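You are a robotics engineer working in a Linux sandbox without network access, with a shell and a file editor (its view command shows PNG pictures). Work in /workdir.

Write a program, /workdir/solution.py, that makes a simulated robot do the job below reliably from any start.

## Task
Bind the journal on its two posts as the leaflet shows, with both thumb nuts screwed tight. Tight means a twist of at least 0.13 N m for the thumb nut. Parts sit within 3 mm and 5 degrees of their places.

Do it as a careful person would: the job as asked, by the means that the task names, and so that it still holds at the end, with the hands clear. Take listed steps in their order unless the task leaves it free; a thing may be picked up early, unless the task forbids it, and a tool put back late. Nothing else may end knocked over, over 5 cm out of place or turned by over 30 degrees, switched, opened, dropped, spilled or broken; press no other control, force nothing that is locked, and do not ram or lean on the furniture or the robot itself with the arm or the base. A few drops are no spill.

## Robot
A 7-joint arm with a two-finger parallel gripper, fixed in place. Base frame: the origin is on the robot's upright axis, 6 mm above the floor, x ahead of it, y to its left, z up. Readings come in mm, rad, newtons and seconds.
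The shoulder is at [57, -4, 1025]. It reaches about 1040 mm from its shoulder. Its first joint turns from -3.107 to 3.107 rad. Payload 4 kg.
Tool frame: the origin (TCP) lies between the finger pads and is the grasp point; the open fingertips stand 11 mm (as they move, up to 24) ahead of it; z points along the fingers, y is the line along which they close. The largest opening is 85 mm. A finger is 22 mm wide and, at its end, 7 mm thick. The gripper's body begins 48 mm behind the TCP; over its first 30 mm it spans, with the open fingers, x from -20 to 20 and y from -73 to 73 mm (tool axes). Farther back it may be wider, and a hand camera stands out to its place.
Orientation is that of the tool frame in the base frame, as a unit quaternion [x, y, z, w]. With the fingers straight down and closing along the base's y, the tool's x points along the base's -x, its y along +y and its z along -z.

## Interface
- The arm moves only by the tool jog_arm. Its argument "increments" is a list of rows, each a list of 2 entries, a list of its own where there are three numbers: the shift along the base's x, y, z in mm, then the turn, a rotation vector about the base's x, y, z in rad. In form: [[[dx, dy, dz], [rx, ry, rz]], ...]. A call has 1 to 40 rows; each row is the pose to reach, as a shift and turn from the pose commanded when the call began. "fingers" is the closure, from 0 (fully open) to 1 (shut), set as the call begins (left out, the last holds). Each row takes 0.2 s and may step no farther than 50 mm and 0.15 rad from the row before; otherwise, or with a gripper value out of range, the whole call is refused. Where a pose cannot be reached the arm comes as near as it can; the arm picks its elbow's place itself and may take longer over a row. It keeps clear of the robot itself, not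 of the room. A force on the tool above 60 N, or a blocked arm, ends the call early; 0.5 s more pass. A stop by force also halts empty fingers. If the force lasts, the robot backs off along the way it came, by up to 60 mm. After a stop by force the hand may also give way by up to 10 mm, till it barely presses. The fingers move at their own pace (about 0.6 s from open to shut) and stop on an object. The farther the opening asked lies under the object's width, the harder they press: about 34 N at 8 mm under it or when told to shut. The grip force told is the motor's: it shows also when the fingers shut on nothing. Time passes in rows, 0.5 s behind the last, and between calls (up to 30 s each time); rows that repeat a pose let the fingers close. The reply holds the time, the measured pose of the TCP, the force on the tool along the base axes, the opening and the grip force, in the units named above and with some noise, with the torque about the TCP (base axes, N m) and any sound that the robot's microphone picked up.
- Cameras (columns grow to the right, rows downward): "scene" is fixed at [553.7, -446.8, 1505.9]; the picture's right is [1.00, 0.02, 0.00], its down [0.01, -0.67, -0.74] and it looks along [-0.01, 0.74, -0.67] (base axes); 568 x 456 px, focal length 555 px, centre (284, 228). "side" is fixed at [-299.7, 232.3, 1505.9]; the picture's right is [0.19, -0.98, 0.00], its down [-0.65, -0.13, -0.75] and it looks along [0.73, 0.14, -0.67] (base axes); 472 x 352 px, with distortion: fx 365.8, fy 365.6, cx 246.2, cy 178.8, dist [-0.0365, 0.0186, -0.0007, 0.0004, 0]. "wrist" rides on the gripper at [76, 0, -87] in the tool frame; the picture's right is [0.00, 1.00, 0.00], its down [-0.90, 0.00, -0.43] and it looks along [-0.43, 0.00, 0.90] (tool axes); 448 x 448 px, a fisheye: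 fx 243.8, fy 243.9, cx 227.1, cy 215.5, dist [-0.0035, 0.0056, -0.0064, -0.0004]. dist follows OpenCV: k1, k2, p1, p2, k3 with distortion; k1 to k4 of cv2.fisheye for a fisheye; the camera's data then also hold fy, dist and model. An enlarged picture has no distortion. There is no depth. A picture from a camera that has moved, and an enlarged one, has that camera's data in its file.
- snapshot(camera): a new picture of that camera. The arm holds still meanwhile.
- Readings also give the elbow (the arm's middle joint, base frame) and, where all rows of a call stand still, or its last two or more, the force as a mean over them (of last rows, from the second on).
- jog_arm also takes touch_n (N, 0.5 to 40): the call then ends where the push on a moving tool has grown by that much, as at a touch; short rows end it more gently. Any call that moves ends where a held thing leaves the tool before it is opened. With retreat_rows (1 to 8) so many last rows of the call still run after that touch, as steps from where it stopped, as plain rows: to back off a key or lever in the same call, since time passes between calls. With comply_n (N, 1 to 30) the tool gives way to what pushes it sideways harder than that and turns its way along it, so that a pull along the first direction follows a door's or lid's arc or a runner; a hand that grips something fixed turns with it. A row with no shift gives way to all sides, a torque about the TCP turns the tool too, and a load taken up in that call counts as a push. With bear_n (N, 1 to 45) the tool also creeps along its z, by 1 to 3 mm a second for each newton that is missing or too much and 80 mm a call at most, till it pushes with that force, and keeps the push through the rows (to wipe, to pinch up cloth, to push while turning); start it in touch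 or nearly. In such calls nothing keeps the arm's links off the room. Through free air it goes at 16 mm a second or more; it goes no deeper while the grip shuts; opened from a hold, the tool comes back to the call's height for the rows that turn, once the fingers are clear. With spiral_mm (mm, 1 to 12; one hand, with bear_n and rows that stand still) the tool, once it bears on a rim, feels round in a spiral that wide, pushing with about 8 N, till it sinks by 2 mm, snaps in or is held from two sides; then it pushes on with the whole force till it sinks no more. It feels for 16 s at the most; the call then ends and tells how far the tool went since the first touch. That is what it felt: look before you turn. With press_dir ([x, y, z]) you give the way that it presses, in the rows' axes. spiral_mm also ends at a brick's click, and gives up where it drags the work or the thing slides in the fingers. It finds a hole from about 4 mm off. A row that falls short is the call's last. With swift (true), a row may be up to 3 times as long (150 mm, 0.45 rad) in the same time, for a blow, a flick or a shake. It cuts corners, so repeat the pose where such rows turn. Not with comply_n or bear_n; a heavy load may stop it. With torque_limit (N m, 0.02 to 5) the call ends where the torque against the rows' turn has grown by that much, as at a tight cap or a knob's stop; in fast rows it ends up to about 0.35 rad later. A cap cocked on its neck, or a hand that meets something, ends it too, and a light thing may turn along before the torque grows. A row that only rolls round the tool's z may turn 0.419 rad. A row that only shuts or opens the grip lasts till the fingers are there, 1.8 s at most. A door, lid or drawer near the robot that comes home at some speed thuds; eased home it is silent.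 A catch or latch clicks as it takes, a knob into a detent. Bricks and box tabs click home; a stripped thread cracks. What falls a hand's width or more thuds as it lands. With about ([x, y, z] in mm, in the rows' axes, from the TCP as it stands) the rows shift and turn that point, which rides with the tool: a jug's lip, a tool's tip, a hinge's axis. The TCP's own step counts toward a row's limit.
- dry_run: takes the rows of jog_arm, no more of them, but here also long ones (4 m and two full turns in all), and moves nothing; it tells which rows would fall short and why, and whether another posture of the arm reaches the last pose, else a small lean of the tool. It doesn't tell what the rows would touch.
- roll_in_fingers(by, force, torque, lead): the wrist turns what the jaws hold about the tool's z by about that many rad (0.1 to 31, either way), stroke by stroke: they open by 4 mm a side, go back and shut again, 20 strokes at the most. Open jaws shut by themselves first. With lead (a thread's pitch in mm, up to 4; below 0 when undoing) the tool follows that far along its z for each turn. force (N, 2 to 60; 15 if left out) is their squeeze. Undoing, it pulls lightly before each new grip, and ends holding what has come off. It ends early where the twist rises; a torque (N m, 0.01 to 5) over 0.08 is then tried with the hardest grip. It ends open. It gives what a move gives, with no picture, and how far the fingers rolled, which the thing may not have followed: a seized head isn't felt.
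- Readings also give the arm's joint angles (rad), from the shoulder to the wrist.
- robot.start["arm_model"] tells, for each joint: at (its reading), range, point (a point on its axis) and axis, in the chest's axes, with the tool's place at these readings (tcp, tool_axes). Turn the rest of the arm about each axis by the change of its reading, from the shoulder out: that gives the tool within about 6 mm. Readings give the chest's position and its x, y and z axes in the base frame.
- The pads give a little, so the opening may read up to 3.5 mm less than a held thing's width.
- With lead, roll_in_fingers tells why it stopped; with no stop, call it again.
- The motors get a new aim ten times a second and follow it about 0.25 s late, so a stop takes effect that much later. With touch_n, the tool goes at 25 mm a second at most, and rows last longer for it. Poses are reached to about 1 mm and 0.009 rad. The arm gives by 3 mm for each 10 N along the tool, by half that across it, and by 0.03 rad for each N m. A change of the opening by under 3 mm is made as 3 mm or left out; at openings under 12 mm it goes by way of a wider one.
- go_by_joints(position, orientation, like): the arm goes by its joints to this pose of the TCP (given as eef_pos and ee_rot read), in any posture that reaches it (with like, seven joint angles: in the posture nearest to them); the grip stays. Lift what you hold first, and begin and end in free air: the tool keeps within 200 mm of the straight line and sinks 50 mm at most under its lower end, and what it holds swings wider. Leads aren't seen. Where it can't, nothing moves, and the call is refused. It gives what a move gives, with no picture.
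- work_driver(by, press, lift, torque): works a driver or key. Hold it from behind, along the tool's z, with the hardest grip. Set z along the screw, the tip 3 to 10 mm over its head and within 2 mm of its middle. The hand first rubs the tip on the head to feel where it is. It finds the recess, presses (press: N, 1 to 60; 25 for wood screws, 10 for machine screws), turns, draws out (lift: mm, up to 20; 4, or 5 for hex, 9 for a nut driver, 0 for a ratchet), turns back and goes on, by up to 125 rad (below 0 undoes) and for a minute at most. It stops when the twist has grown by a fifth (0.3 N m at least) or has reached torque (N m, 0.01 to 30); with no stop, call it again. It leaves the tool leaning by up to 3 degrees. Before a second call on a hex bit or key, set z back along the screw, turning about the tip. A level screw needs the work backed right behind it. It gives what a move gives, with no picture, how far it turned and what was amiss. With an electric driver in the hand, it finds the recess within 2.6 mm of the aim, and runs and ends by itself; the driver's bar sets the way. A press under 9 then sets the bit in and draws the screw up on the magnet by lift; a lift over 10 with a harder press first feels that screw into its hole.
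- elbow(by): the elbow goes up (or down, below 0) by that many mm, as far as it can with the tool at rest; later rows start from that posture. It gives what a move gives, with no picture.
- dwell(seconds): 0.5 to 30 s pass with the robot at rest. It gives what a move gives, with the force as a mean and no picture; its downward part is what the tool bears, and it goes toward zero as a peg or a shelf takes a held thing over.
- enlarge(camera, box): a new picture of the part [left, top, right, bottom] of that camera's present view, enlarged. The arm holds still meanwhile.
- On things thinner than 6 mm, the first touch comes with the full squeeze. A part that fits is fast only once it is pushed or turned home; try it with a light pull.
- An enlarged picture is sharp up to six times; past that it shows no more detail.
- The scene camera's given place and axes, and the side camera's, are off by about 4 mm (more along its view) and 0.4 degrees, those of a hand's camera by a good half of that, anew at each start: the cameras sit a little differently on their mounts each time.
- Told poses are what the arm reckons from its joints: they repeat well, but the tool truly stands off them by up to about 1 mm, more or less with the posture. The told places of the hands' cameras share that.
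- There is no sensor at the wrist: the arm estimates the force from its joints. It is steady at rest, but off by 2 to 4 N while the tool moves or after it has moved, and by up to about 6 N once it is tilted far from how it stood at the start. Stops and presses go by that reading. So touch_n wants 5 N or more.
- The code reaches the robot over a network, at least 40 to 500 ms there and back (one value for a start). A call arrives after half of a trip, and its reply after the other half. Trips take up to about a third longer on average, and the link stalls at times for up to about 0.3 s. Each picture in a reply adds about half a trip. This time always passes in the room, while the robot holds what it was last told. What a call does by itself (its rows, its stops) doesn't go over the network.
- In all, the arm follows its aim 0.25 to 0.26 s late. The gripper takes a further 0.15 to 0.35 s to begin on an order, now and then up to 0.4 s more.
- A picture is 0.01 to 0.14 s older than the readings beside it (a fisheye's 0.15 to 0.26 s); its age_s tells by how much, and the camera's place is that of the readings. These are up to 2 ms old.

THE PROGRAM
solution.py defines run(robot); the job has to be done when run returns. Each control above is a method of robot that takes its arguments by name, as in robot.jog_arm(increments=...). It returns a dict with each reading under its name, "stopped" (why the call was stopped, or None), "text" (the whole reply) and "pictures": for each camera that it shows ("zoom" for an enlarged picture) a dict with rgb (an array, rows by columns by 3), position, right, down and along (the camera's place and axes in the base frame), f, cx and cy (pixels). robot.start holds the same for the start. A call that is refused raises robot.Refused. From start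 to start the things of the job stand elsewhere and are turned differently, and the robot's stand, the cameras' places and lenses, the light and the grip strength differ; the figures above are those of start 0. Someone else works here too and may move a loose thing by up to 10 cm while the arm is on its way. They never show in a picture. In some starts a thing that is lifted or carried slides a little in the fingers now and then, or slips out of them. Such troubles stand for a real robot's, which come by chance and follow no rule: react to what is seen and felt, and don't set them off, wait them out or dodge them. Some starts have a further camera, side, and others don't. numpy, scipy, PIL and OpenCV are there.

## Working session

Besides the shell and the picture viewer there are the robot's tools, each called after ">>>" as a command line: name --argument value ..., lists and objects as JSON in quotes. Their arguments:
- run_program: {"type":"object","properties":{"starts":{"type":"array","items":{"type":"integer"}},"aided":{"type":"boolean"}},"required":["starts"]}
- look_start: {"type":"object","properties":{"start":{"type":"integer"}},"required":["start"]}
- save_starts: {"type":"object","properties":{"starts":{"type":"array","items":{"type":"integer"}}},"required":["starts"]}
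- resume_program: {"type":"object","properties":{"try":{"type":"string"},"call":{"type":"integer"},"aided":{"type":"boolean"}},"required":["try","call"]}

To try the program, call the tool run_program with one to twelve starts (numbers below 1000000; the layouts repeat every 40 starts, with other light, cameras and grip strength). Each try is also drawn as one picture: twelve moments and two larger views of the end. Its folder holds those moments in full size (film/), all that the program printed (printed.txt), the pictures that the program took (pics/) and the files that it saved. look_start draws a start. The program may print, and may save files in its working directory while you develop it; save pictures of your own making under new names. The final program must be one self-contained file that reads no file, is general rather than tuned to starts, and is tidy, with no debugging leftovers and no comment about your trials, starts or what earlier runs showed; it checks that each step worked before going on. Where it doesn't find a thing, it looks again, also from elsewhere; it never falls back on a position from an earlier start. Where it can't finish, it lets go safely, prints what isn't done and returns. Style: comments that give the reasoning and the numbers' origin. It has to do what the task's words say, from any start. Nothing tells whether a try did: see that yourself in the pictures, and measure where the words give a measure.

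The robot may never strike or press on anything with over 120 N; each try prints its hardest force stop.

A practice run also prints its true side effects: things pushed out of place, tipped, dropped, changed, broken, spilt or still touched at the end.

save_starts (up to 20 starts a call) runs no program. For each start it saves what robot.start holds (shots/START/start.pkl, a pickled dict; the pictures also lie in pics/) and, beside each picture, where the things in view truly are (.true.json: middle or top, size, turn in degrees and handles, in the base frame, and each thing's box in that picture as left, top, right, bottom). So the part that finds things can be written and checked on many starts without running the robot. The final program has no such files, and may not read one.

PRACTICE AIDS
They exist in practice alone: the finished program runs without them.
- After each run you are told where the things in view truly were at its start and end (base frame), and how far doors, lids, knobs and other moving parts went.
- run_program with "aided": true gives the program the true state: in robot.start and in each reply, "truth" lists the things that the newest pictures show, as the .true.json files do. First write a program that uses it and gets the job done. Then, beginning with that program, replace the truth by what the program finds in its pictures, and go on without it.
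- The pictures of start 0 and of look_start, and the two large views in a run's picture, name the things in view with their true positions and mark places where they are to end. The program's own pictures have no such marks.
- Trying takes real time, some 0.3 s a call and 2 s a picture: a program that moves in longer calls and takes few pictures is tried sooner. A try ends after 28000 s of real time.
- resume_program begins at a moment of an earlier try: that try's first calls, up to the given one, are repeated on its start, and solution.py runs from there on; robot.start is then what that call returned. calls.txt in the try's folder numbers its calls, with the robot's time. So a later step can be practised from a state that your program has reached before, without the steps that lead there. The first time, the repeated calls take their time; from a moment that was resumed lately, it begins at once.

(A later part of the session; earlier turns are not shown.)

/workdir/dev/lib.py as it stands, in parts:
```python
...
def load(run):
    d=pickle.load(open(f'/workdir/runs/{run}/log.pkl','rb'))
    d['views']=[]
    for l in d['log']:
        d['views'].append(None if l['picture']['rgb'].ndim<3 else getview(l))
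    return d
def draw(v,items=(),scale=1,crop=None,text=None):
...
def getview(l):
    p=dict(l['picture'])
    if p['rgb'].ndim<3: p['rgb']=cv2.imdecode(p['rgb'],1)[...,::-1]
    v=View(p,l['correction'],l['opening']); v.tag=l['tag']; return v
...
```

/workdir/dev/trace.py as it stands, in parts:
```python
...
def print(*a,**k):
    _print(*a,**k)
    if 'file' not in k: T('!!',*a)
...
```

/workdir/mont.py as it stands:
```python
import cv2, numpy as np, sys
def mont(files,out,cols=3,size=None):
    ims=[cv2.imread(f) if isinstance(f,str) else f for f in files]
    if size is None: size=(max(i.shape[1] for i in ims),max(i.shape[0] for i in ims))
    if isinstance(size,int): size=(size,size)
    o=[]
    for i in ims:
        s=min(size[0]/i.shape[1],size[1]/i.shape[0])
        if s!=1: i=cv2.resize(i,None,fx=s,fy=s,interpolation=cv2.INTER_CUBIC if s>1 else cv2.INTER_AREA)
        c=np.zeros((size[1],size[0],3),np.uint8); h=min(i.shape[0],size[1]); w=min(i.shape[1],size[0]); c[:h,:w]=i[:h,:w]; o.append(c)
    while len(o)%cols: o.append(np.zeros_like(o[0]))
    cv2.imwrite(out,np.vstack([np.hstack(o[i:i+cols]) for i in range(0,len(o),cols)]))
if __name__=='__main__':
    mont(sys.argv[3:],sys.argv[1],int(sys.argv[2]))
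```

>>> run_program --starts '[2]'

```text
start 2: the program ran to its end; ended at 1948 s after 1397 calls; force stops 0; side effects: journal bead8 is still touched; picture: runs/014_start2/film.png
truly, at the start (base frame, mm): teal journal page middle [745.0, 156.0, 762.0], turned 130.0 degrees; spacer bead middle [439.0, 124.0, 761.0], turned -59.0 degrees; spacer bead middle [645.0, 256.0, 761.0], turned 132.0 degrees; brown journal page middle [132.0, 523.0, 762.0], turned -50.0 degrees; spacer bead middle [378.0, 144.0, 761.0], turned 52.0 degrees; spacer bead middle [403.0, 210.0, 761.0], turned -174.0 degrees; yellow journal page middle [334.0, 529.0, 762.0], turned -46.0 degrees; spacer bead middle [466.0, 175.0, 761.0], turned 99.0 degrees; spacer bead middle [293.0, 293.0, 761.0], turned -7.0 degrees; pink journal page middle [598.0, 73.0, 762.0], turned 83.0 degrees; spacer bead middle [486.0, 296.0, 761.0], turned 132.0 degrees; spacer bead middle [441.0, 256.0, 761.0], turned -99.0 degrees; blue journal page middle [247.0, 626.0, 762.0], turned -47.0 degrees; spacer bead middle [545.0, 190.0, 761.0], turned 121.0 degrees; spacer bead middle [538.0, 343.0, 761.0], turned 132.0 degrees; front cover middle [194.0, 388.0, 762.0], turned 68.0 degrees
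truly, at the end (base frame, mm): teal journal page middle [389.0, 351.0, 765.0], turned -47.0 degrees; spacer bead middle [439.0, 124.0, 761.0], turned -59.0 degrees; spacer bead middle [645.0, 256.0, 761.0], turned 132.0 degrees; brown journal page middle [389.0, 351.0, 778.0], turned -47.0 degrees; spacer bead middle [334.0, 348.0, 806.0], turned 82.0 degrees; spacer bead middle [395.0, 405.0, 780.0], turned -159.0 degrees; yellow journal page middle [388.0, 351.0, 791.0], turned -47.0 degrees; spacer bead middle [395.0, 405.0, 793.0], turned 144.0 degrees; spacer bead middle [334.0, 348.0, 780.0], turned -6.0 degrees; pink journal page middle [389.0, 351.0, 804.0], turned -47.0 degrees; spacer bead middle [395.0, 405.0, 767.0], turned 143.0 degrees; spacer bead middle [334.0, 348.0, 767.0], turned -71.0 degrees; blue journal page middle [247.0, 626.0, 762.0], turned -47.0 degrees; spacer bead middle [334.0, 347.0, 832.0], turned 148.0 degrees; spacer bead middle [334.0, 348.0, 793.0], turned 146.0 degrees; front cover middle [194.0, 388.0, 762.0], turned 68.0 degrees
ad isn't in its place.
Step 11: the spacer bead stopped on its way down the posts (stopped in row 5: the force on the tool changed by as much as was asked; the commanded pose now lies on the row's line, as far along as the tool got).
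Step 11: the spacer bead stopped on its way down the posts (stopped in row 4: the force on the tool changed by as much as was asked; the commanded pose now lies on the row's line, as far along as the tool got).
Step 11: the spacer bead stopped on its way down the posts (stopped in row 2: the force on the tool changed by as much as was asked; the commanded pose now lies on the row's line, as far along as the tool got).
Step 11: the spacer bead stopped on its way down the posts (stopped in row 2: the force on the tool changed by as much as was asked; the commanded pose now lies on the row's line, as far along as the tool got).
Step 11: the spacer bead stopped on its way down the posts (stopped in row 5: the force on the tool changed by as much as was asked; the commanded pose now lies on the row's line, as far along as the tool got).
Step 11: the spacer bead stopped on its way down the posts (stopped in row 5: the force on the tool changed by as much as was asked; the commanded pose now lies on the row's line, as far along as the tool got).
Step 11: the spacer bead stopped on its way down the posts (stopped in row 2: the force on the tool changed by as much as was asked; the commanded pose now lies on the row's line, as far along as the tool got).
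Step 11: the spacer bead stopped on its way down the posts (stopped in row 2: the force on the tool changed by as much as was asked; the commanded pose now lies on the row's line, as far along as the tool got).
Step 11: the spacer bead stopped on its way down the posts (stopped in row 4: the force on the tool changed by as much as was asked; the commanded pose now lies on the row's line, as far along as the tool got).
Step 11: the spacer bead stopped on its way down the posts (stopped in row 4: the force on the tool changed by as much as was asked; the commanded pose now lies on the row's line, as far along as the tool got).
Step 11: the spacer bead stopped on its way down the posts (stopped in row 2: the force on the tool changed by as much as was asked; the commanded pose now lies on the row's line, as far along as the tool got).
Stopped, as the spacer bead couldn't be put on. Not done: spacer bead, spacer bead, blue page, spacer bead, spacer bead, front cover, thumb nut, thumb nut.
```

```bash
cd /workdir && cut -c1-260 runs/014_start2/trace.txt | head -150
```

```text
find_board[c17 v7 1.6s] (array([390.28, 351.35, 755.82]), -48.0, array([ 1.29,  3.28, -0.53]))
survey[c65 v51 17.3s] 11 beads 3 nuts: teal [382.1 133.2   3.7] y178 t0.3 e0; pink [346.3 -30.4   2.7] y131 t0.9 e0; bead [ 146.9 -147.4    5. ] y-0 t0.0 e46; bead [105.  -25.5   5. ] y-0 t0.0 e46; bead [223.1   7.5   5. ] y-0 t0.0 e48; bead [105.   34.7   5. 
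plan_grasp[c65 v51 0.2s] [370.7 133.6  28.2] y-2 t0.3 held [11.52  0.   24.43] sk0.0 direct True
look_closely[c68 v52 0.1s] teal page [382.7 132.9   3.7] y178 t0.3 e0 sup0.30 
plan_grasp[c68 v52 0.2s] [371.4 133.2  28.2] y-2 t0.3 held [11.51  0.01 24.43] sk0.0 direct True
pick[c72 v52 0.7s] open 37.4 q[ 0.25  0.59 -1.02]
find_tip[c75 v53 0.0s] [-35.66 -42.02  81.  ] sup0.97
find_tip[c76 v54 0.0s] [-35.7   41.78  81.  ] sup0.95
measure_load[c77 v55 0.1s] [11.27 -0.06 25.33] sk0.6 sup0.37 part [40.2  0.2 94.5] y-0 t0.5 F[-0.3 -0.8 -0.6]
measure_load[c79 v56 0.1s] [11.53  0.14 25.88] sk0.4 sup0.40 part [-0.6  0.3 88.1] y-0 t0.2 F[-0.4 -1.4 -0.2]
measure_load[c81 v57 0.1s] [11.16  0.15 25.58] sk0.4 sup0.39 part [-0.6  0.5 77.3] y0 t0.2 F[ 0.5 -0.6 -0.8]
is_seated[c85 v58 0.1s] True sup0.37
add[c85 v58 18.6s] ==== 1 teal page done
plan_grasp[c85 v58 0.2s] [105.  -25.5  25.9] y150 t0.0 held [-0.    0.   20.91] sk0.0 direct True
look_closely[c88 v59 0.1s] spacer bead [104.9 -25.2   5. ] y-0 t0.0 e55 sup0.37 
plan_grasp[c88 v59 0.3s] [104.9 -25.2  25.9] y150 t0.0 held [ 0.  -0.  20.9] sk0.0 direct True
pick[c92 v59 0.7s] open 17.5 q[-0.35  1.77  0.91]
find_tip[c94 v60 0.0s] [-35.61 -41.7   81.  ] sup1.00
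measure_load[c95 v61 0.1s] [-0.64  0.54 20.7 ] sk0.6 sup0.93 part [ 30.6 -41.1  98.3] y30 t0.8 F[-0.7 -0.9 -1.2]
measure_load[c97 v62 0.1s] [-0.16  0.23 19.94] sk2.0 sup0.84 part [-36.  -41.4  90.9] y30 t2.4 F[-0.2 -1.2  0. ]
measure_load[c99 v63 0.1s] [-0.01  0.72 19.66] sk1.9 sup0.86 part [-36.4 -41.5  79.9] y30 t2.3 F[-0.6 -0.2  0.9]
is_seated[c103 v64 0.0s] True sup0.78
add[c103 v64 1.2s] ==== 2 spacer bead done
plan_grasp[c103 v64 0.2s] [105.   34.7  25.9] y150 t0.0 held [-0.   -0.   20.91] sk0.0 direct True
look_closely[c105 v65 0.1s] spacer bead [105.3  34.9   5. ] y-0 t0.0 e52 sup0.78 
plan_grasp[c105 v65 0.2s] [105.2  34.9  25.9] y135 t0.0 held [ 0.   -0.   20.91] sk0.0 direct True
pick[c109 v65 0.7s] open 17.5 q[-0.3   1.54  0.69]
find_tip[c111 v66 0.0s] [-35.61  42.4   81.  ] sup1.00
measure_load[c112 v67 0.0s] [-0.01  0.78 20.14] sk0.7 sup0.93 part [21.4  9.  97.9] y15 t0.9 F[ 0.1 -1.6  0.6]
measure_load[c114 v68 0.0s] [-0.1   0.42 19.48] sk0.8 sup0.93 part [-36.3  42.2  90.4] y15 t0.3 F[ 0.5 -1.5 -0.6]
measure_load[c116 v69 0.0s] [ 0.05  0.3  19.56] sk0.9 sup0.96 part [-36.2  42.3  79.4] y15 t0.2 F[ 0.2 -1.4 -0.7]
is_seated[c120 v70 0.0s] True sup0.81
add[c120 v70 1.1s] ==== 3 spacer bead done
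plan_grasp[c120 v70 0.1s] [-289.3  -76.4   24.7] y178 t0.5 held [11.52 -0.01 22.68] sk0.0 direct True
look_closely[c123 v71 0.1s] brown page [-300.2  -75.9    2.6] y-2 t0.3 e0 sup0.25 
plan_grasp[c123 v71 0.1s] [-288.8  -76.4   25.4] y178 t0.3 held [11.51 -0.   22.68] sk0.0 direct True
pick[c127 v71 0.5s] open 50.0 q[-0.47  1.54  0.5 ]
find_tip[c129 v72 0.0s] [-35.78 -41.96  81.  ] sup0.95
find_tip[c130 v73 0.0s] [-35.86  41.89  81.  ] sup0.95
measure_load[c131 v74 0.1s] [12.17  0.21 22.24] sk0.6 sup0.45 part [40.2  0.4 95.5] y-0 t0.3 F[-0.2 -0.3 -0.9]
measure_load[c133 v75 0.1s] [11.12 -0.93 23.63] sk0.9 sup0.45 part [ 0.6 -0.4 86. ] y-0 t1.4 F[ 0.  -0.6 -1.1]
measure_load[c135 v76 0.1s] [10.86  1.69 23.96] sk1.2 sup0.43 part [-0.8  3.1 87.5] y0 t0.5 F[ 0.  -0.8 -1.4]
measure_load[c137 v77 0.1s] [11.61  0.49 21.99] sk0.6 sup0.46 part [-1.2 -1.4 90.1] y-0 t2.0 F[ 0.5 -1.3 -1.6]
measure_load[c139 v78 0.2s] [11.   -0.81 23.48] sk0.7 sup0.47 part [ 0.3 -1.3 86.9] y-0 t1.2 F[ 0.  -0.4 -1.3]
!! Step 4: the brown page can't be lined up with the posts.
measure_load[c143 v79 0.1s] [11.24  1.71 23.82] sk0.9 sup0.47 part [ -0.4   2.5 112.7] y-0 t0.3 F[-0.6 -1.3 -2.1]
plan_spot[c143 v79 0.1s] [131.7  13.8  27.1] y-177 t0.9
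set_down[c147 v79 0.2s] [119.9  14.8   3.2] y3 t0.1
survey[c190 v118 16.7s] 10 beads 2 nuts: brown [119.2  14.    1.8] y3 t0.6 e0; pink [346.3 -30.3   2.7] y131 t0.8 e0; bead [ 202.  -115.3    5. ] y-0 t0.0 e58; bead [ 146.8 -147.3    5. ] y-0 t0.0 e46; bead [113.5 -83.8   7.7] y-60 t14.2 e57; bead [241.  125.9
plan_grasp[c190 v118 0.1s] [130.5  14.5  24.6] y-177 t0.6 held [11.53 -0.01 22.68] sk0.0 direct True
look_closely[c192 v119 0.1s] brown page [119.5  13.7   3. ] y3 t0.2 e0 sup0.33 
plan_grasp[c192 v119 0.1s] [130.9  14.3  25.7] y-177 t0.2 held [11.51  0.   22.68] sk0.0 direct True
pick[c196 v119 0.6s] open 50.0 q[-0.52  1.61  1.41]
find_tip[c198 v120 0.0s] [-35.61 -42.04  81.  ] sup0.98
find_tip[c199 v121 0.0s] [-36.07  42.05  81.  ] sup0.97
measure_load[c200 v122 0.1s] [10.89  0.2  23.02] sk0.3 sup0.44 part [39.9  0.2 95.3] y0 t0.3 F[-0.1 -0.2 -0.7]
measure_load[c202 v123 0.1s] [10.98  0.35 22.96] sk0.4 sup0.46 part [-0.3  0.5 87.6] y0 t0.3 F[ 0.1 -1.  -0.8]
measure_load[c204 v124 0.1s] [11.28  0.16 23.13] sk0.3 sup0.48 part [-0.9  0.7 76.6] y0 t0.3 F[ 0.  -1.  -0.8]
  call 205 jog_arm {'touch_n': 8.0} time_s: 301.5 | contact_force: [0.0, -0.2, -0.9] | moment: [0.02, -0.21, 0.03] | opening: 50.0 | gripper_force: 39.6 | joints allow a turn about the tool's z of: [5.411, -2.443] | stopped in row 2: the force on the tool chan
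!! Step 4: the brown page stopped on its way down the posts (stopped in row 2: the force on the tool changed by as much as was asked; the commanded pose now lies on the row's line, as far along as the tool got).
measure_load[c208 v125 0.1s] [11.49  0.43 23.13] sk0.8 sup0.47 part [-1.4  0.1 98.2] y0 t0.6 F[-0.8 -1.5 -1.1]
plan_spot[c208 v125 0.1s] [131.2  15.1  26.8] y-177 t0.8
set_down[c212 v125 0.2s] [120.3  14.6   3.5] y3 t0.2
survey[c257 v166 17.4s] 10 beads 3 nuts: brown [120.7  15.4   2. ] y3 t0.7 e0; pink [346.5 -30.3   2.8] y131 t0.8 e0; bead [ 202.3 -115.3    5. ] y-0 t0.0 e58; bead [ 147.1 -147.3    5. ] y-0 t0.0 e47; bead [113.7 -84.2   7.7] y29 t13.7 e58; bead [223.2   7.7 
plan_grasp[c257 v166 0.2s] [132.   15.9  24.8] y-177 t0.7 held [11.53 -0.01 22.68] sk0.0 direct True
look_closely[c259 v167 0.1s] brown page [121.1  15.1   2.7] y3 t0.2 e0 sup0.37 
plan_grasp[c259 v167 0.1s] [132.5  15.7  25.4] y-177 t0.2 held [11.51 -0.   22.68] sk0.0 direct True
pick[c263 v167 0.6s] open 50.0 q[-0.47  1.61  1.45]
find_tip[c265 v168 0.0s] [-36.04 -41.89  81.  ] sup1.00
find_tip[c266 v169 0.0s] [-36.2   42.07  81.  ] sup0.97
measure_load[c267 v170 0.1s] [11.68  1.21 24.26] sk1.2 sup0.48 part [39.6  1.5 93.6] y-0 t0.9 F[ 0.4 -1.1 -0.7]
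measure_load[c269 v171 0.1s] [10.93 -0.93 24.55] sk1.5 sup0.42 part [ 0.5 -1.9 87.4] y0 t0.4 F[ 0.4 -0.6 -0.7]
measure_load[c271 v172 0.1s] [12.26  0.3  22.51] sk0.1 sup0.47 part [-1.8  1.  89.5] y0 t1.3 F[-0.6 -0.6 -0.8]
measure_load[c273 v173 0.1s] [11.86  0.51 22.64] sk0.2 sup0.47 part [-0.2  0.7 88. ] y0 t0.3 F[-0.5 -1.  -0.6]
measure_load[c275 v174 0.1s] [12.03  0.94 22.69] sk0.7 sup0.44 part [-0.2  0.6 76.7] y0 t0.8 F[-0.4 -1.   0. ]
  call 276 jog_arm {'touch_n': 8.0} time_s: 394.3 | contact_force: [-1.1, -1.4, -0.9] | moment: [0.14, -0.35, 0.03] | opening: 50.0 | gripper_force: 39.7 | joints allow a turn about the tool's z of: [5.411, -2.443] | stopped in row 2: the force on the tool cha
!! Step 4: the brown page stopped on its way down the posts (stopped in row 2: the force on the tool changed by as much as was asked; the commanded pose now lies on the row's line, as far along as the tool got).
measure_load[c279 v175 0.1s] [12.11 -0.01 22.34] sk2.0 sup0.48 part [ 0.1 -0.1 99.5] y0 t1.7 F[-0.3 -0.7 -1.2]
plan_spot[c279 v175 0.1s] [131.3  15.5  26.3] y-177 t2.0
set_down[c283 v175 0.2s] [120.2  15.    3. ] y3 t0.2
survey[c325 v214 15.4s] 10 beads 3 nuts: brown [119.7  16.1   1.4] y3 t0.6 e0; pink [346.5 -30.2   2.6] y131 t0.8 e0; bead [ -21.6 -111.1    5. ] y-0 t0.0 e46; bead [ 147.  -147.5    7.8] y89 t7.4 e59; bead [ 202.1 -115.2    5. ] y-0 t0.0 e58; bead [223.3   7.
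plan_grasp[c325 v214 0.1s] [131.   16.5  24.2] y-177 t0.6 held [11.52 -0.02 22.68] sk0.0 direct True
look_closely[c327 v215 0.1s] brown page [120.   15.2   2.9] y3 t0.2 e0 sup0.37 
plan_grasp[c327 v215 0.1s] [131.4  15.7  25.6] y-177 t0.2 held [11.51 -0.   22.68] sk0.0 direct True
pick[c331 v215 0.5s] open 50.0 q[-0.51  1.61  1.41]
find_tip[c333 v216 0.0s] [-35.86 -42.19  81.  ] sup1.00
find_tip[c334 v217 0.0s] [-36.64  41.7   81.  ] sup0.92
measure_load[c335 v218 0.1s] [11.04  0.26 23.1 ] sk0.3 sup0.47 part [40.   0.5 95.4] y-0 t0.2 F[ 0.  -0.5 -1.7]
measure_load[c337 v219 0.1s] [11.52  0.63 22.88] sk0.3 sup0.46 part [-1.2  0.6 88.4] y1 t0.2 F[-0.5 -0.2 -1.5]
measure_load[c339 v220 0.1s] [11.55  0.22 22.68] sk0.2 sup0.46 part [-0.9  0.4 77.2] y1 t0.1 F[ 0.2 -0.8 -0.3]
is_seated[c343 v221 0.1s] True sup0.25
add[c343 v221 55.8s] ==== 4 brown page done
plan_grasp[c343 v221 0.2s] [ -21.6 -111.1   25.9] y165 t0.0 held [-0.   -0.   20.92] sk0.0 direct True
look_closely[c346 v222 0.1s] spacer bead [ -22.5 -110.9    5. ] y-0 t0.0 e57 sup0.25 
plan_grasp[c346 v222 0.2s] [ -22.5 -110.9   25.9] y150 t0.0 held [ 0.   0.  20.9] sk0.0 direct True
pick[c350 v222 0.6s] open 16.8 q[-0.37  2.06  0.54]
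find_tip[c352 v223 0.0s] [-36.3  -42.05  81.  ] sup1.00
measure_load[c353 v224 0.0s] [ 0.26  0.33 20.08] sk0.5 sup0.91 part [ 21.2 -74.6  98.2] y-0 t0.6 F[-0.2 -1.2 -1. ]
measure_load[c355 v225 0.0s] [ 0.31  0.04 19.85] sk0.6 sup0.95 part [-36.5 -42.1  90.2] y-0 t0.3 F[ 0.6 -0.7 -1.3]
measure_load[c357 v226 0.0s] [ 0.53  0.53 19.58] sk0.8 sup0.93 part [-36.7 -41.5  79.3] y-0 t0.5 F[-0.3 -0.7  0.4]
is_seated[c361 v227 0.0s] True sup0.88
add[c361 v227 1.0s] ==== 5 spacer bead done
plan_grasp[c361 v227 0.2s] [116.6 -83.   28.6] y112 t9.8 held [ 0.    0.48 21.15] sk9.9 direct True
look_closely[c363 v228 0.1s] spacer bead [113.8 -83.9   5. ] y-0 t0.0 e54 sup0.88 
plan_grasp[c363 v228 0.2s] [113.8 -84.   25.9] y120 t0.0 held [-0.  -0.  20.9] sk0.0 direct True
pick[c367 v228 0.6s] open 17.1 q[-0.25  1.97  0.48]
find_tip[c369 v229 0.0s] [-36.78  41.86  81.  ] sup1.00
measure_load[c370 v230 0.0s] [-0.07  0.67 19.8 ] sk0.8 sup0.87 part [11.1 -4.6 98.2] y15 t0.8 F[-0.4 -1.4 -0.9]
measure_load[c372 v231 0.0s] [-0.23  0.55 19.67] sk0.6 sup0.83 part [-37.4  41.7  89.4] y15 t0.4 F[ 0.2 -1.8 -1.2]
measure_load[c374 v232 0.0s] [ 0.07  0.41 19.69] sk0.6 sup0.87 part [-37.1  42.   78.9] y15 t0.4 F[ 0.5 -1.2  0. ]
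is_seated[c378 v233 0.0s] True sup0.83
add[c378 v233 1.0s] ==== 6 spacer bead done
plan_grasp[c378 v233 0.1s] [-158.6   78.5   27.9] y-178 t0.3 held [11.51 -0.01 24.86] sk0.0 direct True
look_closely[c381 v234 0.1s] yellow page [-169.7   77.8    3.2] y2 t0.2 e0 sup0.16 
plan_grasp[c381 v234 0.1s] [-158.3   78.2   28.1] y-178 t0.2 held [11.51  0.   24.86] sk0.0 direct True
pick[c385 v234 0.5s] open 33.9 q[-0.49  1.23  0.97]
find_tip[c387 v235 0.0s] [-36.06 -42.39  81.  ] sup0.98
find_tip[c388 v236 0.0s] [-37.02  41.63  81.  ] sup0.90
measure_load[c389 v237 0.1s] [12.22  0.55 25.87] sk0.4 sup0.35 part [39.6  0.4 95.1] y0 t0.4 F[-0.5 -1.3 -0.7]
measure_load[c391 v238 0.1s] [12.28  0.35 25.29] sk0.4 sup0.37 part [-1.1  0.3 88. ] y1 t0.2 F[-0.2 -1.9 -1.2]
measure_load[c393 v239 0.1s] [12.39  0.5  24.93] sk0.2 sup0.40 part [-1.1  0.1 77.6] y1 t0.2 F[-0.6 -0.5 -0.7]
is_seated[c397 v240 0.0s] False sup0.60
!! Step 7: the yellow page isn't in its place.
survey[c436 v275 12.8s] 8 beads 3 nuts: yellow [-0.5 -0.8 32.4] y1 t0.1 e0; pink [346.4 -30.3   2.6] y131 t0.8 e0; bead [182.2 -61.1   7.8] y-119 t10.9 e58; bead [ 202.1 -115.5    5. ] y-0 t0.0 e58; bead [ 146.9 -147.4    5. ] y-0 t0.0 e46; bead [223.2   7.4  
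plan_grasp[c436 v275 0.2s] [11.  -0.6 57.3] y1 t0.1 held [-11.5   -0.    24.86] sk0.0 direct False
look_closely[c438 v276 0.1s] yellow page [-0.6 -0.2 34.7] y1 t1.6 e0 sup0.50 
plan_grasp[c438 v276 0.2s] [10.3 -0.3 59.9] y1 t1.6 held [-11.56   0.03  24.87] sk0.0 direct False
pick[c442 v276 0.7s] open 33.9 q[-0.03  1.68 -1.67]
measure_load[c443 v277 0.1s] [-11.66   0.86  27.66] sk2.0 sup0.52 part [-0.6 -0.7 62.1] y1 t1.1 F[-0.5 -1.2 -1.6]
plan_spot[c443 v277 0.8s] [130.6  16.5  31.5] y3 t2.0
set_down[c448 v277 0.9s] [120.2  15.8   4.3] y3 t0.3
plan_grasp[c448 v277 0.1s] [131.8  16.2  29.1] y-177 t0.3 held [11.49 -0.01 24.86] sk0.0 direct True
look_closely[c451 v278 0.1s] yellow page [119.7  16.8   3. ] y3 t0.1 e50 sup0.20 
plan_grasp[c451 v278 0.1s] [131.2  17.3  27.8] y-177 t0.1 held [11.5  -0.   24.86] sk0.0 direct True
pick[c455 v278 0.5s] open 33.9 q[-0.83  1.59  1.19]
find_tip[c457 v279 0.0s] [-36.4  -42.41  81.  ] sup1.00
find_tip[c458 v280 0.0s] [-37.13  41.65  81.  ] sup0.92
measure_load[c459 v281 0.1s] [11.26  0.33 25.04] sk0.1 sup0.35 part [39.8  1.1 95.3] y0 t0.3 F[-0.1 -0.3 -1.5]
measure_load[c461 v282 0.1s] [11.42  0.72 24.77] sk0.1 sup0.36 part [-1.3  0.1 88.2] y0 t0.4 F[-1.1 -0.5 -0.9]
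measure_load[c463 v283 0.1s] [11.03  0.5  24.87] sk0.1 sup0.40 part [-1.1  0.7 77. ] y0 t0.3 F[-0.4 -0.7 -0.2]
  call 464 jog_arm {'touch_n': 8.0} time_s: 666.0 | contact_force: [-0.5, -1.1, -1.0] | moment: [0.12, -0.18, 0.17] | opening: 33.9 | gripper_force: 39.7 | joints allow a turn about the tool's z of: [5.411, -2.443] | stopped in row 2: the force on the tool cha
!! Step 7: the yellow page stopped on its way down the posts (stopped in row 2: the force on the tool changed by as much as was asked; the commanded pose now lies on the row's line, as far along as the tool got).
measure_load[c467 v284 0.1s] [11.44  0.63 24.65] sk1.5 sup0.35 part [-1.4  0.1 99. ] y0 t1.6 F[-0.4 -0.5 -2.2]
plan_spot[c467 v284 0.1s] [144.3   9.5  28.4] y153 t1.5
set_down[c471 v284 0.2s] [134.7  14.1   3.8] y-27 t0.2
survey[c511 v320 13.7s] 7 beads 4 nuts: yellow [134.9  14.1   3.1] y-27 t0.2 e0; pink [346.4 -30.6   3. ] y131 t0.8 e0; bead [ 202.1 -115.5    5. ] y-0 t0.0 e57; bead [ 147.  -147.5    5. ] y-0 t0.0 e46; bead [182.2 -61.1   7.7] y-119 t10.8 e58; nut [  57.  -1
plan_grasp[c511 v320 0.1s] [145.1   9.   28. ] y153 t0.2 held [11.51  0.   24.86] sk0.0 direct True
look_closely[c513 v321 0.1s] yellow page [134.9  14.3   3.2] y-27 t0.1 e0 sup0.16 
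plan_grasp[c513 v321 0.1s] [145.1   9.1  28. ] y153 t0.1 held [11.51 -0.   24.86] sk0.0 direct True
pick[c517 v321 0.5s] open 33.9 q[-0.42  1.62  0.99]
```

```bash
cd /workdir && cut -c1-200 runs/014_start2/trace.txt | sed -n 151,330p | grep -v -e plan_ -e find_tip -e '^pick' | head -110; grep -n 'call 205' runs/014_start2/trace.txt; python3 dev/lib.py 014_start2 53-58,60-64,74-78,122-125 5 320
```

```text
measure_load[c521 v324 0.0s] [11.55  0.76 25.66] sk0.3 sup0.76 part [40.2  0.6 94.4] y0 t0.1 F[-0.4 -0.4 -0.9]
measure_load[c523 v325 0.1s] [11.37  0.39 24.92] sk0.4 sup0.34 part [-1.6 -0.5 88.5] y1 t0.1 F[-0.7 -1.3 -1.5]
measure_load[c525 v326 0.1s] [11.54  0.81 25.16] sk0.5 sup0.34 part [-1.2 -0.4 77.5] y1 t0.3 F[-0.8  0.1 -0.9]
  call 526 jog_arm {'touch_n': 8.0} time_s: 747.9 | contact_force: [0.2, -1.0, -1.3] | moment: [0.1, -0.09, 0.1] | opening: 33.9 | gripper_force: 39.3 | joints allow a turn about the tool's z of: [5.4
!! Step 7: the yellow page stopped on its way down the posts (stopped in row 2: the force on the tool changed by as much as was asked; the commanded pose now lies on the row's line, as far along as th
measure_load[c529 v327 0.0s] [12.06 -0.16 24.41] sk1.6 sup0.79 part [-2.1 -0.8 99. ] y1 t1.5 F[-0.2 -0.4 -1.8]
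set_down[c533 v327 0.2s] [119.8  15.4   3.9] y3 t0.2
survey[c575 v365 14.5s] 8 beads 3 nuts: yellow [119.9  15.9   3. ] y3 t0.2 e0; pink [346.5 -30.3   2.8] y131 t0.8 e0; bead [ 202.1 -115.3    5. ] y-0 t0.0 e58; bead [ 147.  -147.4    5. ] y-0 t0.0 e45
look_closely[c577 v366 0.1s] yellow page [120.3  16.    3. ] y3 t0.1 e0 sup0.20 
measure_load[c585 v369 0.1s] [12.4   0.03 25.61] sk0.0 sup0.34 part [39.4  0.3 95.6] y0 t0.1 F[ 0.3 -1.7 -1.1]
measure_load[c587 v370 0.0s] [12.01  1.   24.62] sk0.1 sup0.77 part [-1.1 -0.  88.4] y0 t0.1 F[-0.4 -1.3 -1.3]
measure_load[c589 v371 0.1s] [12.53  0.32 24.39] sk0.1 sup0.36 part [-1.1 -0.3 77.5] y0 t0.1 F[-0.5 -1.  -1.3]
  call 590 jog_arm {'touch_n': 8.0} time_s: 832.4 | contact_force: [0.0, -1.0, -1.6] | moment: [0.15, -0.22, 0.17] | opening: 33.9 | gripper_force: 39.8 | joints allow a turn about the tool's z of: [5
!! Step 7: the yellow page stopped on its way down the posts (stopped in row 2: the force on the tool changed by as much as was asked; the commanded pose now lies on the row's line, as far along as th
measure_load[c593 v372 0.1s] [11.97  0.24 25.09] sk0.2 sup0.40 part [-1.7 -0.1 99. ] y0 t0.3 F[-0.5 -0.5 -1.8]
set_down[c597 v372 0.2s] [120.2  14.5   3.3] y3 t0.1
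survey[c639 v411 15.8s] 8 beads 2 nuts: yellow [120.1  15.2   3. ] y3 t0.2 e0; pink [346.4 -30.1   2.7] y131 t0.7 e0; bead [ 202.  -115.2    5. ] y-0 t0.0 e57; bead [ 146.9 -147.5    7.8] y149 t6.4 e5
look_closely[c641 v412 0.1s] yellow page [120.3  14.9   3.1] y3 t0.2 e0 sup0.18 
measure_load[c649 v415 0.1s] [11.26  0.52 25.61] sk0.4 sup0.35 part [39.5  0.6 94.5] y-0 t0.4 F[-0.6 -0.6 -1.7]
measure_load[c651 v416 0.1s] [11.39  0.1  25.65] sk0.3 sup0.35 part [-1.9 -1.  88. ] y1 t0.5 F[ 0.1 -0.7 -0.8]
measure_load[c653 v417 0.0s] [11.38  0.19 25.72] sk0.4 sup0.77 part [-1.3  0.1 88.5] y0 t0.0 F[ 0.3 -0.8 -1.5]
measure_load[c655 v418 0.0s] [11.43  0.27 25.5 ] sk0.4 sup0.76 part [-1.3  0.1 88.6] y0 t0.1 F[ 0.4 -0.9 -1.5]
measure_load[c657 v419 0.1s] [11.41  0.5  25.2 ] sk0.3 sup0.29 part [-1.5 -0.7 77.4] y1 t0.0 F[-0.6 -0.8 -1.2]
is_seated[c661 v420 0.1s] True sup0.36
add[c661 v420 64.8s] ==== 7 yellow page done
look_closely[c664 v421 0.1s] spacer bead [105.5 105.    5. ] y-0 t0.0 e53 sup0.36 
measure_load[c671 v423 0.1s] [ 0.16  0.47 20.68] sk0.9 sup0.95 part [ 21.9 -75.3  97.8] y15 t0.7 F[-1.5 -1.7 -1. ]
measure_load[c673 v424 0.0s] [-0.13  0.67 20.02] sk1.0 sup0.95 part [-36.5 -43.2  90.5] y15 t0.3 F[-1.2 -0.4 -0.9]
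measure_load[c675 v425 0.0s] [ 0.4   0.64 19.85] sk0.9 sup0.98 part [-36.9 -42.7  79.5] y15 t0.3 F[-0.5 -1.1 -1. ]
is_seated[c679 v426 0.0s] True sup0.85
add[c679 v426 1.0s] ==== 8 spacer bead done
look_closely[c681 v427 0.1s] spacer bead [182.2 -61.3   5. ] y-0 t0.0 e50 sup0.85 
measure_load[c688 v429 0.0s] [-1.08  0.68 20.06] sk0.4 sup0.93 part [12.3 -3.7 98.1] y30 t0.5 F[-0.2 -0.8  0. ]
measure_load[c690 v430 0.0s] [-0.49  0.47 20.15] sk0.5 sup0.89 part [-37.4  41.5  89.6] y30 t0.2 F[-0.4 -0.9  0. ]
measure_load[c692 v431 0.0s] [-0.17  0.32 19.6 ] sk0.7 sup0.91 part [-37.5  42.2  79.4] y30 t0.4 F[-0.4 -1.3 -0.1]
  call 693 jog_arm {'touch_n': 8.0} time_s: 976.3 | contact_force: [-0.6, -1.9, -0.8] | moment: [0.24, -0.19, 0.15] | opening: 17.1 | gripper_force: 39.4 | joints allow a turn about the tool's z of: [
!! Step 9: the spacer bead stopped on its way down the posts (stopped in row 3: the force on the tool changed by as much as was asked; the commanded pose now lies on the row's line, as far along as th
measure_load[c696 v432 0.0s] [-0.73  0.8  20.04] sk0.2 sup0.93 part [-37.3  41.1 101.4] y30 t0.5 F[-0.7 -2.3 -1.4]
set_down[c701 v432 0.3s] [-89.9  -0.2   5. ] y-0 t0.0
survey[c742 v470 13.2s] 7 beads 3 nuts: blue [-300.5   78.2    2.4] y1 t0.3 e0; front [-158.  -120.1    2.2] y116 t1.6 e0; bead [-90.3  -0.1   5. ] y-0 t0.0 e51; bead [-253.6  176.7   -7.9] y179 t81.1
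look_closely[c744 v471 0.1s] spacer bead [-90.1  -0.7   5. ] y-0 t0.0 e56 sup0.25 
measure_load[c752 v473 0.0s] [ 0.46  0.73 19.91] sk1.0 sup0.88 part [21.6  9.5 97.6] y-0 t1.0 F[-0.4 -1.9 -1.1]
measure_load[c754 v474 0.0s] [-0.26  0.31 20.21] sk1.3 sup0.93 part [-37.3  40.4  89.5] y-0 t0.5 F[-0.1 -0.2 -1.1]
measure_load[c756 v475 0.0s] [ 0.2   0.17 19.87] sk1.2 sup0.97 part [-37.3  40.2  78.8] y-0 t0.5 F[-0.3 -0.8 -1.5]
is_seated[c760 v476 0.0s] True sup0.82
add[c760 v476 15.4s] ==== 9 spacer bead done
look_closely[c764 v477 0.1s] pink page [345.8 -31.5   2.8] y131 t0.6 e0 sup0.25 
measure_load[c773 v480 0.0s] [12.89  6.03 24.14] sk0.7 sup0.85 part [40.1  0.4 95.4] y0 t0.8 F[-0.4 -1.1 -1.5]
measure_load[c775 v481 0.0s] [13.4   5.68 24.31] sk0.6 sup0.80 part [-0.6 -1.5 87.8] y1 t0.1 F[-0.2 -2.3 -2.3]
measure_load[c777 v482 0.1s] [13.23  6.04 24.21] sk0.6 sup0.33 part [-1.1 -1.5 76.3] y1 t0.2 F[ 0.1 -1.2 -1. ]
is_seated[c781 v483 0.1s] True sup0.30
add[c781 v483 1.1s] ==== 10 pink page done
look_closely[c784 v484 0.1s] spacer bead [ 146.5 -147.     5. ] y-0 t0.0 e54 sup0.30 
measure_load[c791 v486 0.0s] [-0.3   0.42 19.65] sk0.8 sup0.93 part [ 30.  -41.6  98.4] y30 t0.7 F[-0.6 -1.  -0.9]
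measure_load[c793 v487 0.0s] [-0.18  0.35 19.52] sk1.8 sup0.86 part [-36.4 -43.4  90.1] y30 t2.3 F[ 0.  -0.9 -1.8]
measure_load[c795 v488 0.0s] [ 0.09  0.38 19.44] sk1.5 sup0.88 part [-36.  -43.4  78.9] y30 t2.1 F[-0.4 -1.9 -1. ]
is_seated[c799 v489 0.0s] False sup0.85
!! Step 11: the spacer bead isn't in its place.
survey[c834 v519 10.9s] 5 beads 3 nuts: blue [-300.5   78.2    2.9] y1 t0.4 e0; front [-158.2 -120.     2.6] y116 t1.7 e0; bead [-252.9  178.3   -9.3] y178 t90.0 e18; bead [-56.2  62.1  10. ] y-0 t70.
look_closely[c836 v520 0.1s] spacer bead [223.1   7.6   5. ] y-0 t0.0 e52 sup0.85 
measure_load[c843 v522 0.0s] [-0.04  0.61 20.97] sk0.6 sup0.95 part [ 20.8 -74.3  97.8] y30 t0.8 F[-0.9 -2.   0.5]
measure_load[c845 v523 0.0s] [ 0.2   0.36 20.55] sk0.5 sup0.98 part [-35.7 -44.1  90.5] y30 t0.3 F[-0.8 -1.7 -1.2]
measure_load[c847 v524 0.0s] [ 0.31  0.38 20.19] sk0.9 sup0.97 part [-36.3 -43.8  79.7] y30 t0.1 F[-1.2 -0.7 -0.2]
  call 848 jog_arm {'touch_n': 8.0} time_s: 1196.0 | contact_force: [-0.5, -1.5, 1.7] | moment: [0.18, -0.07, 0.18] | opening: 17.5 | gripper_force: 40.0 | joints allow a turn about the tool's z of: [
!! Step 11: the spacer bead stopped on its way down the posts (stopped in row 5: the force on the tool changed by as much as was asked; the commanded pose now lies on the row's line, as far along as t
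measure_load[c851 v525 0.0s] [ 0.27  0.3  20.62] sk0.9 sup0.97 part [-36.4 -43.9  84.7] y30 t0.0 F[-0.4 -0.6 -0.8]
set_down[c856 v525 0.2s] [-89.5  -0.6   5. ] y-0 t0.0
survey[c888 v554 10.7s] 4 beads 2 nuts: front [-158.  -120.1    2.5] y116 t1.6 e0; blue [-300.3   77.9    3.1] y1 t0.4 e0; bead [-89.8   0.9   5. ] y-0 t0.0 e53; bead [-252.7  178.4   -9.3] y178 t90.0
look_closely[c890 v555 0.1s] spacer bead [-89.9   0.5   5. ] y-0 t0.0 e56 sup0.32 
measure_load[c898 v557 0.0s] [-0.07  0.13 20.15] sk0.7 sup0.97 part [ 21.1 -74.9  98. ] y-0 t0.7 F[-1.3 -1.1 -1.3]
measure_load[c900 v558 0.1s] [-0.24  0.47 20.13] sk0.9 sup0.91 part [-36.2 -43.4  90.3] y-0 t0.2 F[-1.4 -1.6 -1. ]
measure_load[c902 v559 0.0s] [-0.11  0.42 19.84] sk0.8 sup0.95 part [-36.  -44.2  79.3] y-0 t0.4 F[-2.4  0.  -0.4]
  call 903 jog_arm {'touch_n': 8.0} time_s: 1270.6 | contact_force: [-1.1, -1.2, 1.0] | moment: [0.18, -0.21, 0.11] | opening: 17.5 | gripper_force: 40.2 | joints allow a turn about the tool's z of: [
!! Step 11: the spacer bead stopped on its way down the posts (stopped in row 4: the force on the tool changed by as much as was asked; the commanded pose now lies on the row's line, as far along as t
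measure_load[c906 v560 0.0s] [ 0.3   0.05 20.39] sk1.0 sup0.93 part [-36.4 -43.6  85.1] y-0 t0.6 F[-1.9 -0.9 -1.2]
set_down[c911 v560 0.3s] [-89.7   0.1   5. ] y-0 t0.0
survey[c941 v586 10.8s] 4 beads 3 nuts: blue [-300.2   78.     3.1] y1 t0.4 e0; front [-157.8 -120.     2.7] y116 t1.4 e0; bead [-89.    0.4   5. ] y-0 t0.0 e51; bead [-253.7  177.3   -7.9] y180 t81.3
look_closely[c943 v587 0.1s] spacer bead [-89.   -0.3   5. ] y-0 t0.0 e58 sup0.87 
measure_load[c951 v589 0.0s] [ 0.96  0.4  20.67] sk0.9 sup0.90 part [ 21.  -74.4  97.7] y-0 t0.8 F[-0.1  0.4 -1.2]
measure_load[c953 v590 0.0s] [ 0.44  0.39 19.86] sk0.8 sup0.91 part [-35.4 -43.9  90.7] y-0 t0.3 F[-1.4 -0.7 -1. ]
measure_load[c955 v591 0.0s] [ 0.43  0.72 19.59] sk0.9 sup0.91 part [-35.5 -43.7  80. ] y-0 t0.4 F[-0.6 -1.2  0.1]
  call 956 jog_arm {'touch_n': 8.0} time_s: 1344.5 | contact_force: [-0.6, -0.3, 0.6] | moment: [0.0, -0.16, 0.23] | opening: 17.5 | gripper_force: 39.9 | joints allow a turn about the tool's z of: [4
!! Step 11: the spacer bead stopped on its way down the posts (stopped in row 2: the force on the tool changed by as much as was asked; the commanded pose now lies on the row's line, as far along as t
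measure_load[c959 v592 0.0s] [ 0.57  0.42 20.05] sk1.7 sup0.93 part [-35.9 -43.7 102. ] y-0 t0.8 F[-1.  -0.3 -1.4]
set_down[c964 v592 0.3s] [-90.   -0.3   5. ] y-0 t0.0
survey[c995 v620 11.1s] 5 beads 3 nuts: blue [-300.3   77.8    2.9] y1 t0.3 e0; front [-157.9 -120.2    2.4] y116 t1.7 e0; bead [-89.5   0.    5. ] y-0 t0.0 e50; bead [-252.6  177.8   -9.3] y178 t90.0
look_closely[c997 v621 0.1s] spacer bead [-89.7   0.    5. ] y-0 t0.0 e56 sup0.87 
measure_load[c1005 v623 0.0s] [-0.01  0.13 20.3 ] sk0.7 sup0.95 part [ 21.1 -75.   97.5] y-0 t0.8 F[-0.6 -0.5 -1.3]
measure_load[c1007 v624 0.0s] [-0.39  0.39 19.97] sk1.0 sup0.91 part [-36.2 -43.3  90.6] y-0 t0.5 F[-0.5 -1.8 -1.7]
measure_load[c1009 v625 0.0s] [-0.08  0.18 20.16] sk0.9 sup0.97 part [-36.1 -43.1  79.1] y-0 t0.5 F[-0.9 -0.6 -1.4]
  call 1010 jog_arm {'touch_n': 8.0} time_s: 1418.4 | contact_force: [-1.0, -1.5, -1.2] | moment: [0.18, -0.22, 0.24] | opening: 17.5 | gripper_force: 39.8 | joints allow a turn about the tool's z of:
!! Step 11: the spacer bead stopped on its way down the posts (stopped in row 2: the force on the tool changed by as much as was asked; the commanded pose now lies on the row's line, as far along as t
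measure_load[c1013 v626 0.0s] [-0.2   0.71 20.18] sk1.2 sup0.90 part [-35.5 -43.3 101.7] y0 t0.6 F[-1.8 -1.1 -1.4]
set_down[c1018 v626 0.3s] [-89.9  -0.5   5. ] y-0 t0.0
survey[c1052 v656 12.0s] 4 beads 3 nuts: blue [-300.4   78.4    2.5] y1 t0.4 e0; front [-157.9 -119.9    2.3] y116 t1.6 e0; bead [-89.5  -0.4   5. ] y-0 t0.0 e52; bead [-253.6  177.2   -8. ] y180 t81.
look_closely[c1054 v657 0.1s] spacer bead [-89.8  -1.2   5. ] y-0 t0.0 e55 sup0.88 
measure_load[c1062 v659 0.0s] [ 0.89  0.42 20.54] sk0.8 sup0.91 part [ 20.6 -74.3  98. ] y-0 t0.9 F[-0.8 -0.2 -0.7]
measure_load[c1064 v660 0.0s] [ 0.67  0.48 20.44] sk0.8 sup0.91 part [-35.5 -43.5  89.7] y-0 t0.3 F[-0.9 -1.  -1.1]
measure_load[c1066 v661 0.0s] [ 0.74  0.73 20.24] sk1.3 sup0.93 part [-35.6 -43.4  79.1] y-0 t0.7 F[-1.8 -0.2 -1.5]
  call 1067 jog_arm {'touch_n': 8.0} time_s: 1496.4 | contact_force: [-1.1, -1.2, -0.1] | moment: [0.04, -0.16, 0.22] | opening: 17.5 | gripper_force: 40.0 | joints allow a turn about the tool's z of:
!! Step 11: the spacer bead stopped on its way down the posts (stopped in row 5: the force on the tool changed by as much as was asked; the commanded pose now lies on the row's line, as far along as t
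measure_load[c1070 v662 0.1s] [ 0.59  0.29 20.43] sk1.3 sup0.94 part [-35.4 -44.   84.8] y-0 t0.8 F[-0.9 -0.5 -0.7]
set_down[c1075 v662 0.3s] [-90.3   0.2   5. ] y-0 t0.0
survey[c1107 v691 11.3s] 5 beads 2 nuts: blue [-300.3   78.     2.9] y1 t0.3 e0; front [-158.  -120.     2.2] y116 t1.4 e0; bead [-90.3   0.9   5. ] y-0 t0.0 e53; bead [-252.8  178.3   -9.3] y178 t90.
look_closely[c1109 v692 0.1s] spacer bead [-89.9   0.4   5. ] y-0 t0.0 e56 sup0.87 
measure_load[c1117 v694 0.0s] [-0.04  0.48 19.81] sk0.7 sup0.97 part [ 20.9 -74.9  98.1] y-0 t0.6 F[-1.2 -0.8 -1.6]
measure_load[c1119 v695 0.0s] [ 0.11  0.47 19.59] sk0.9 sup0.91 part [-36.  -43.9  89.8] y-0 t0.3 F[-0.9 -0.8 -1.1]
measure_load[c1121 v696 0.0s] [ 0.12  0.35 19.58] sk1.0 sup0.97 part [-36.  -43.8  79.4] y-0 t0.5 F[-0.2 -0.4 -1. ]
  call 1122 jog_arm {'touch_n': 8.0} time_s: 1571.7 | contact_force: [-1.5, -1.3, 2.4] | moment: [0.16, -0.34, 0.28] | opening: 17.1 | gripper_force: 39.5 | joints allow a turn about the tool's z of: 
!! Step 11: the spacer bead stopped on its way down the posts (stopped in row 5: the force on the tool changed by as much as was asked; the commanded pose now lies on the row's line, as far along as t
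59:  call 205 jog_arm {'touch_n': 8.0} time_s: 301.5 | contact_force: [0.0, -0.2, -0.9] | moment: [0.02, -0.21, 0.03] | opening: 50.0 | gripper_force: 39.6 | joints allow a turn about the tool's z of: [5.411, -2.443] | stopped in row 2: the force on the tool changed by as much as was asked; the commanded pose now lies on the row's line, as far along as the tool got
```

View /tmp/a.png

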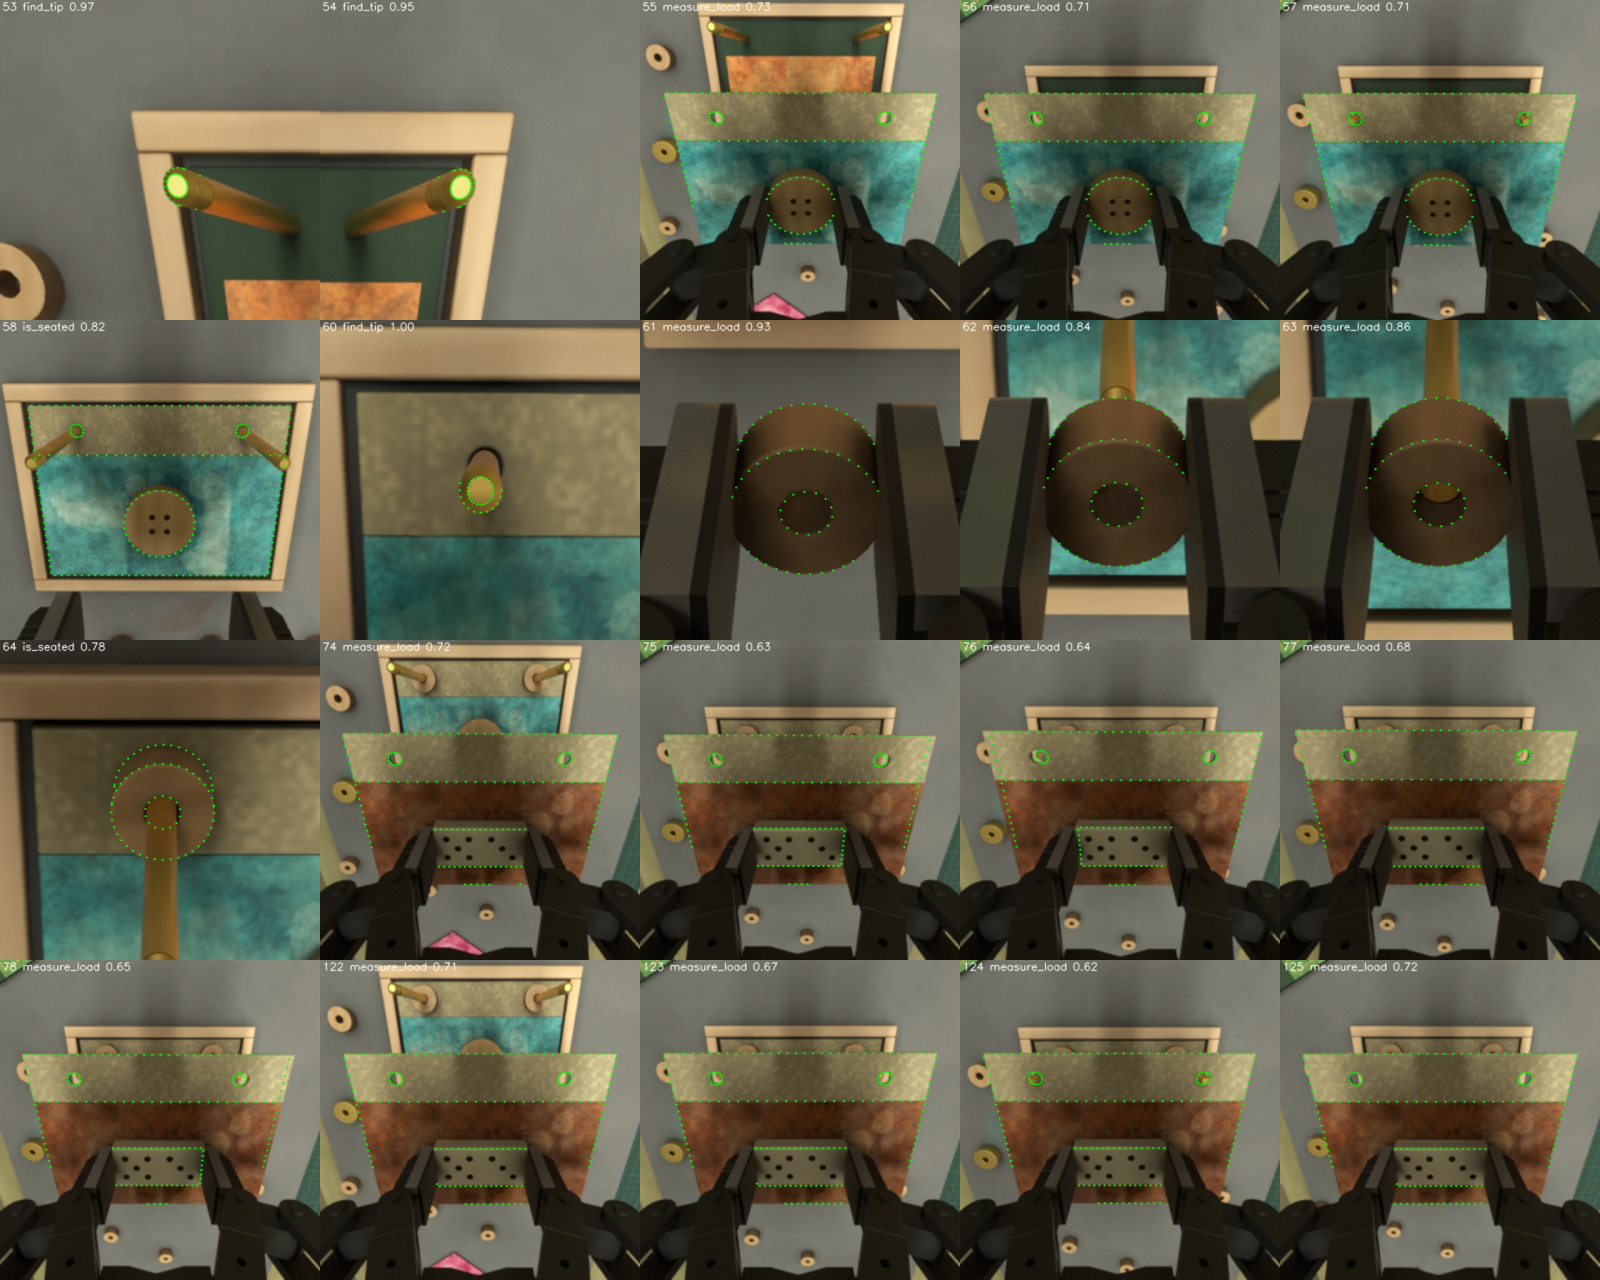

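```bash
cd /workdir && python3 - <<'E'
from dev.lib import *
d=load('014_start2')
ims=[]
for i in (53,54,66,229):
    v=getview(d['log'][i]); im=draw(v); 
    ims.append(im)
for i in (122,75):
    l=d['log'][i]; v=getview(l); print(v.rgb.shape,v.f)
    im=draw(v,scale=1)
    ims.append(im)
mont.mont(ims,'/tmp/a.png',3,560)
E
```

```text
(448, 448, 3) 316.3
(448, 448, 3) 311.2
```

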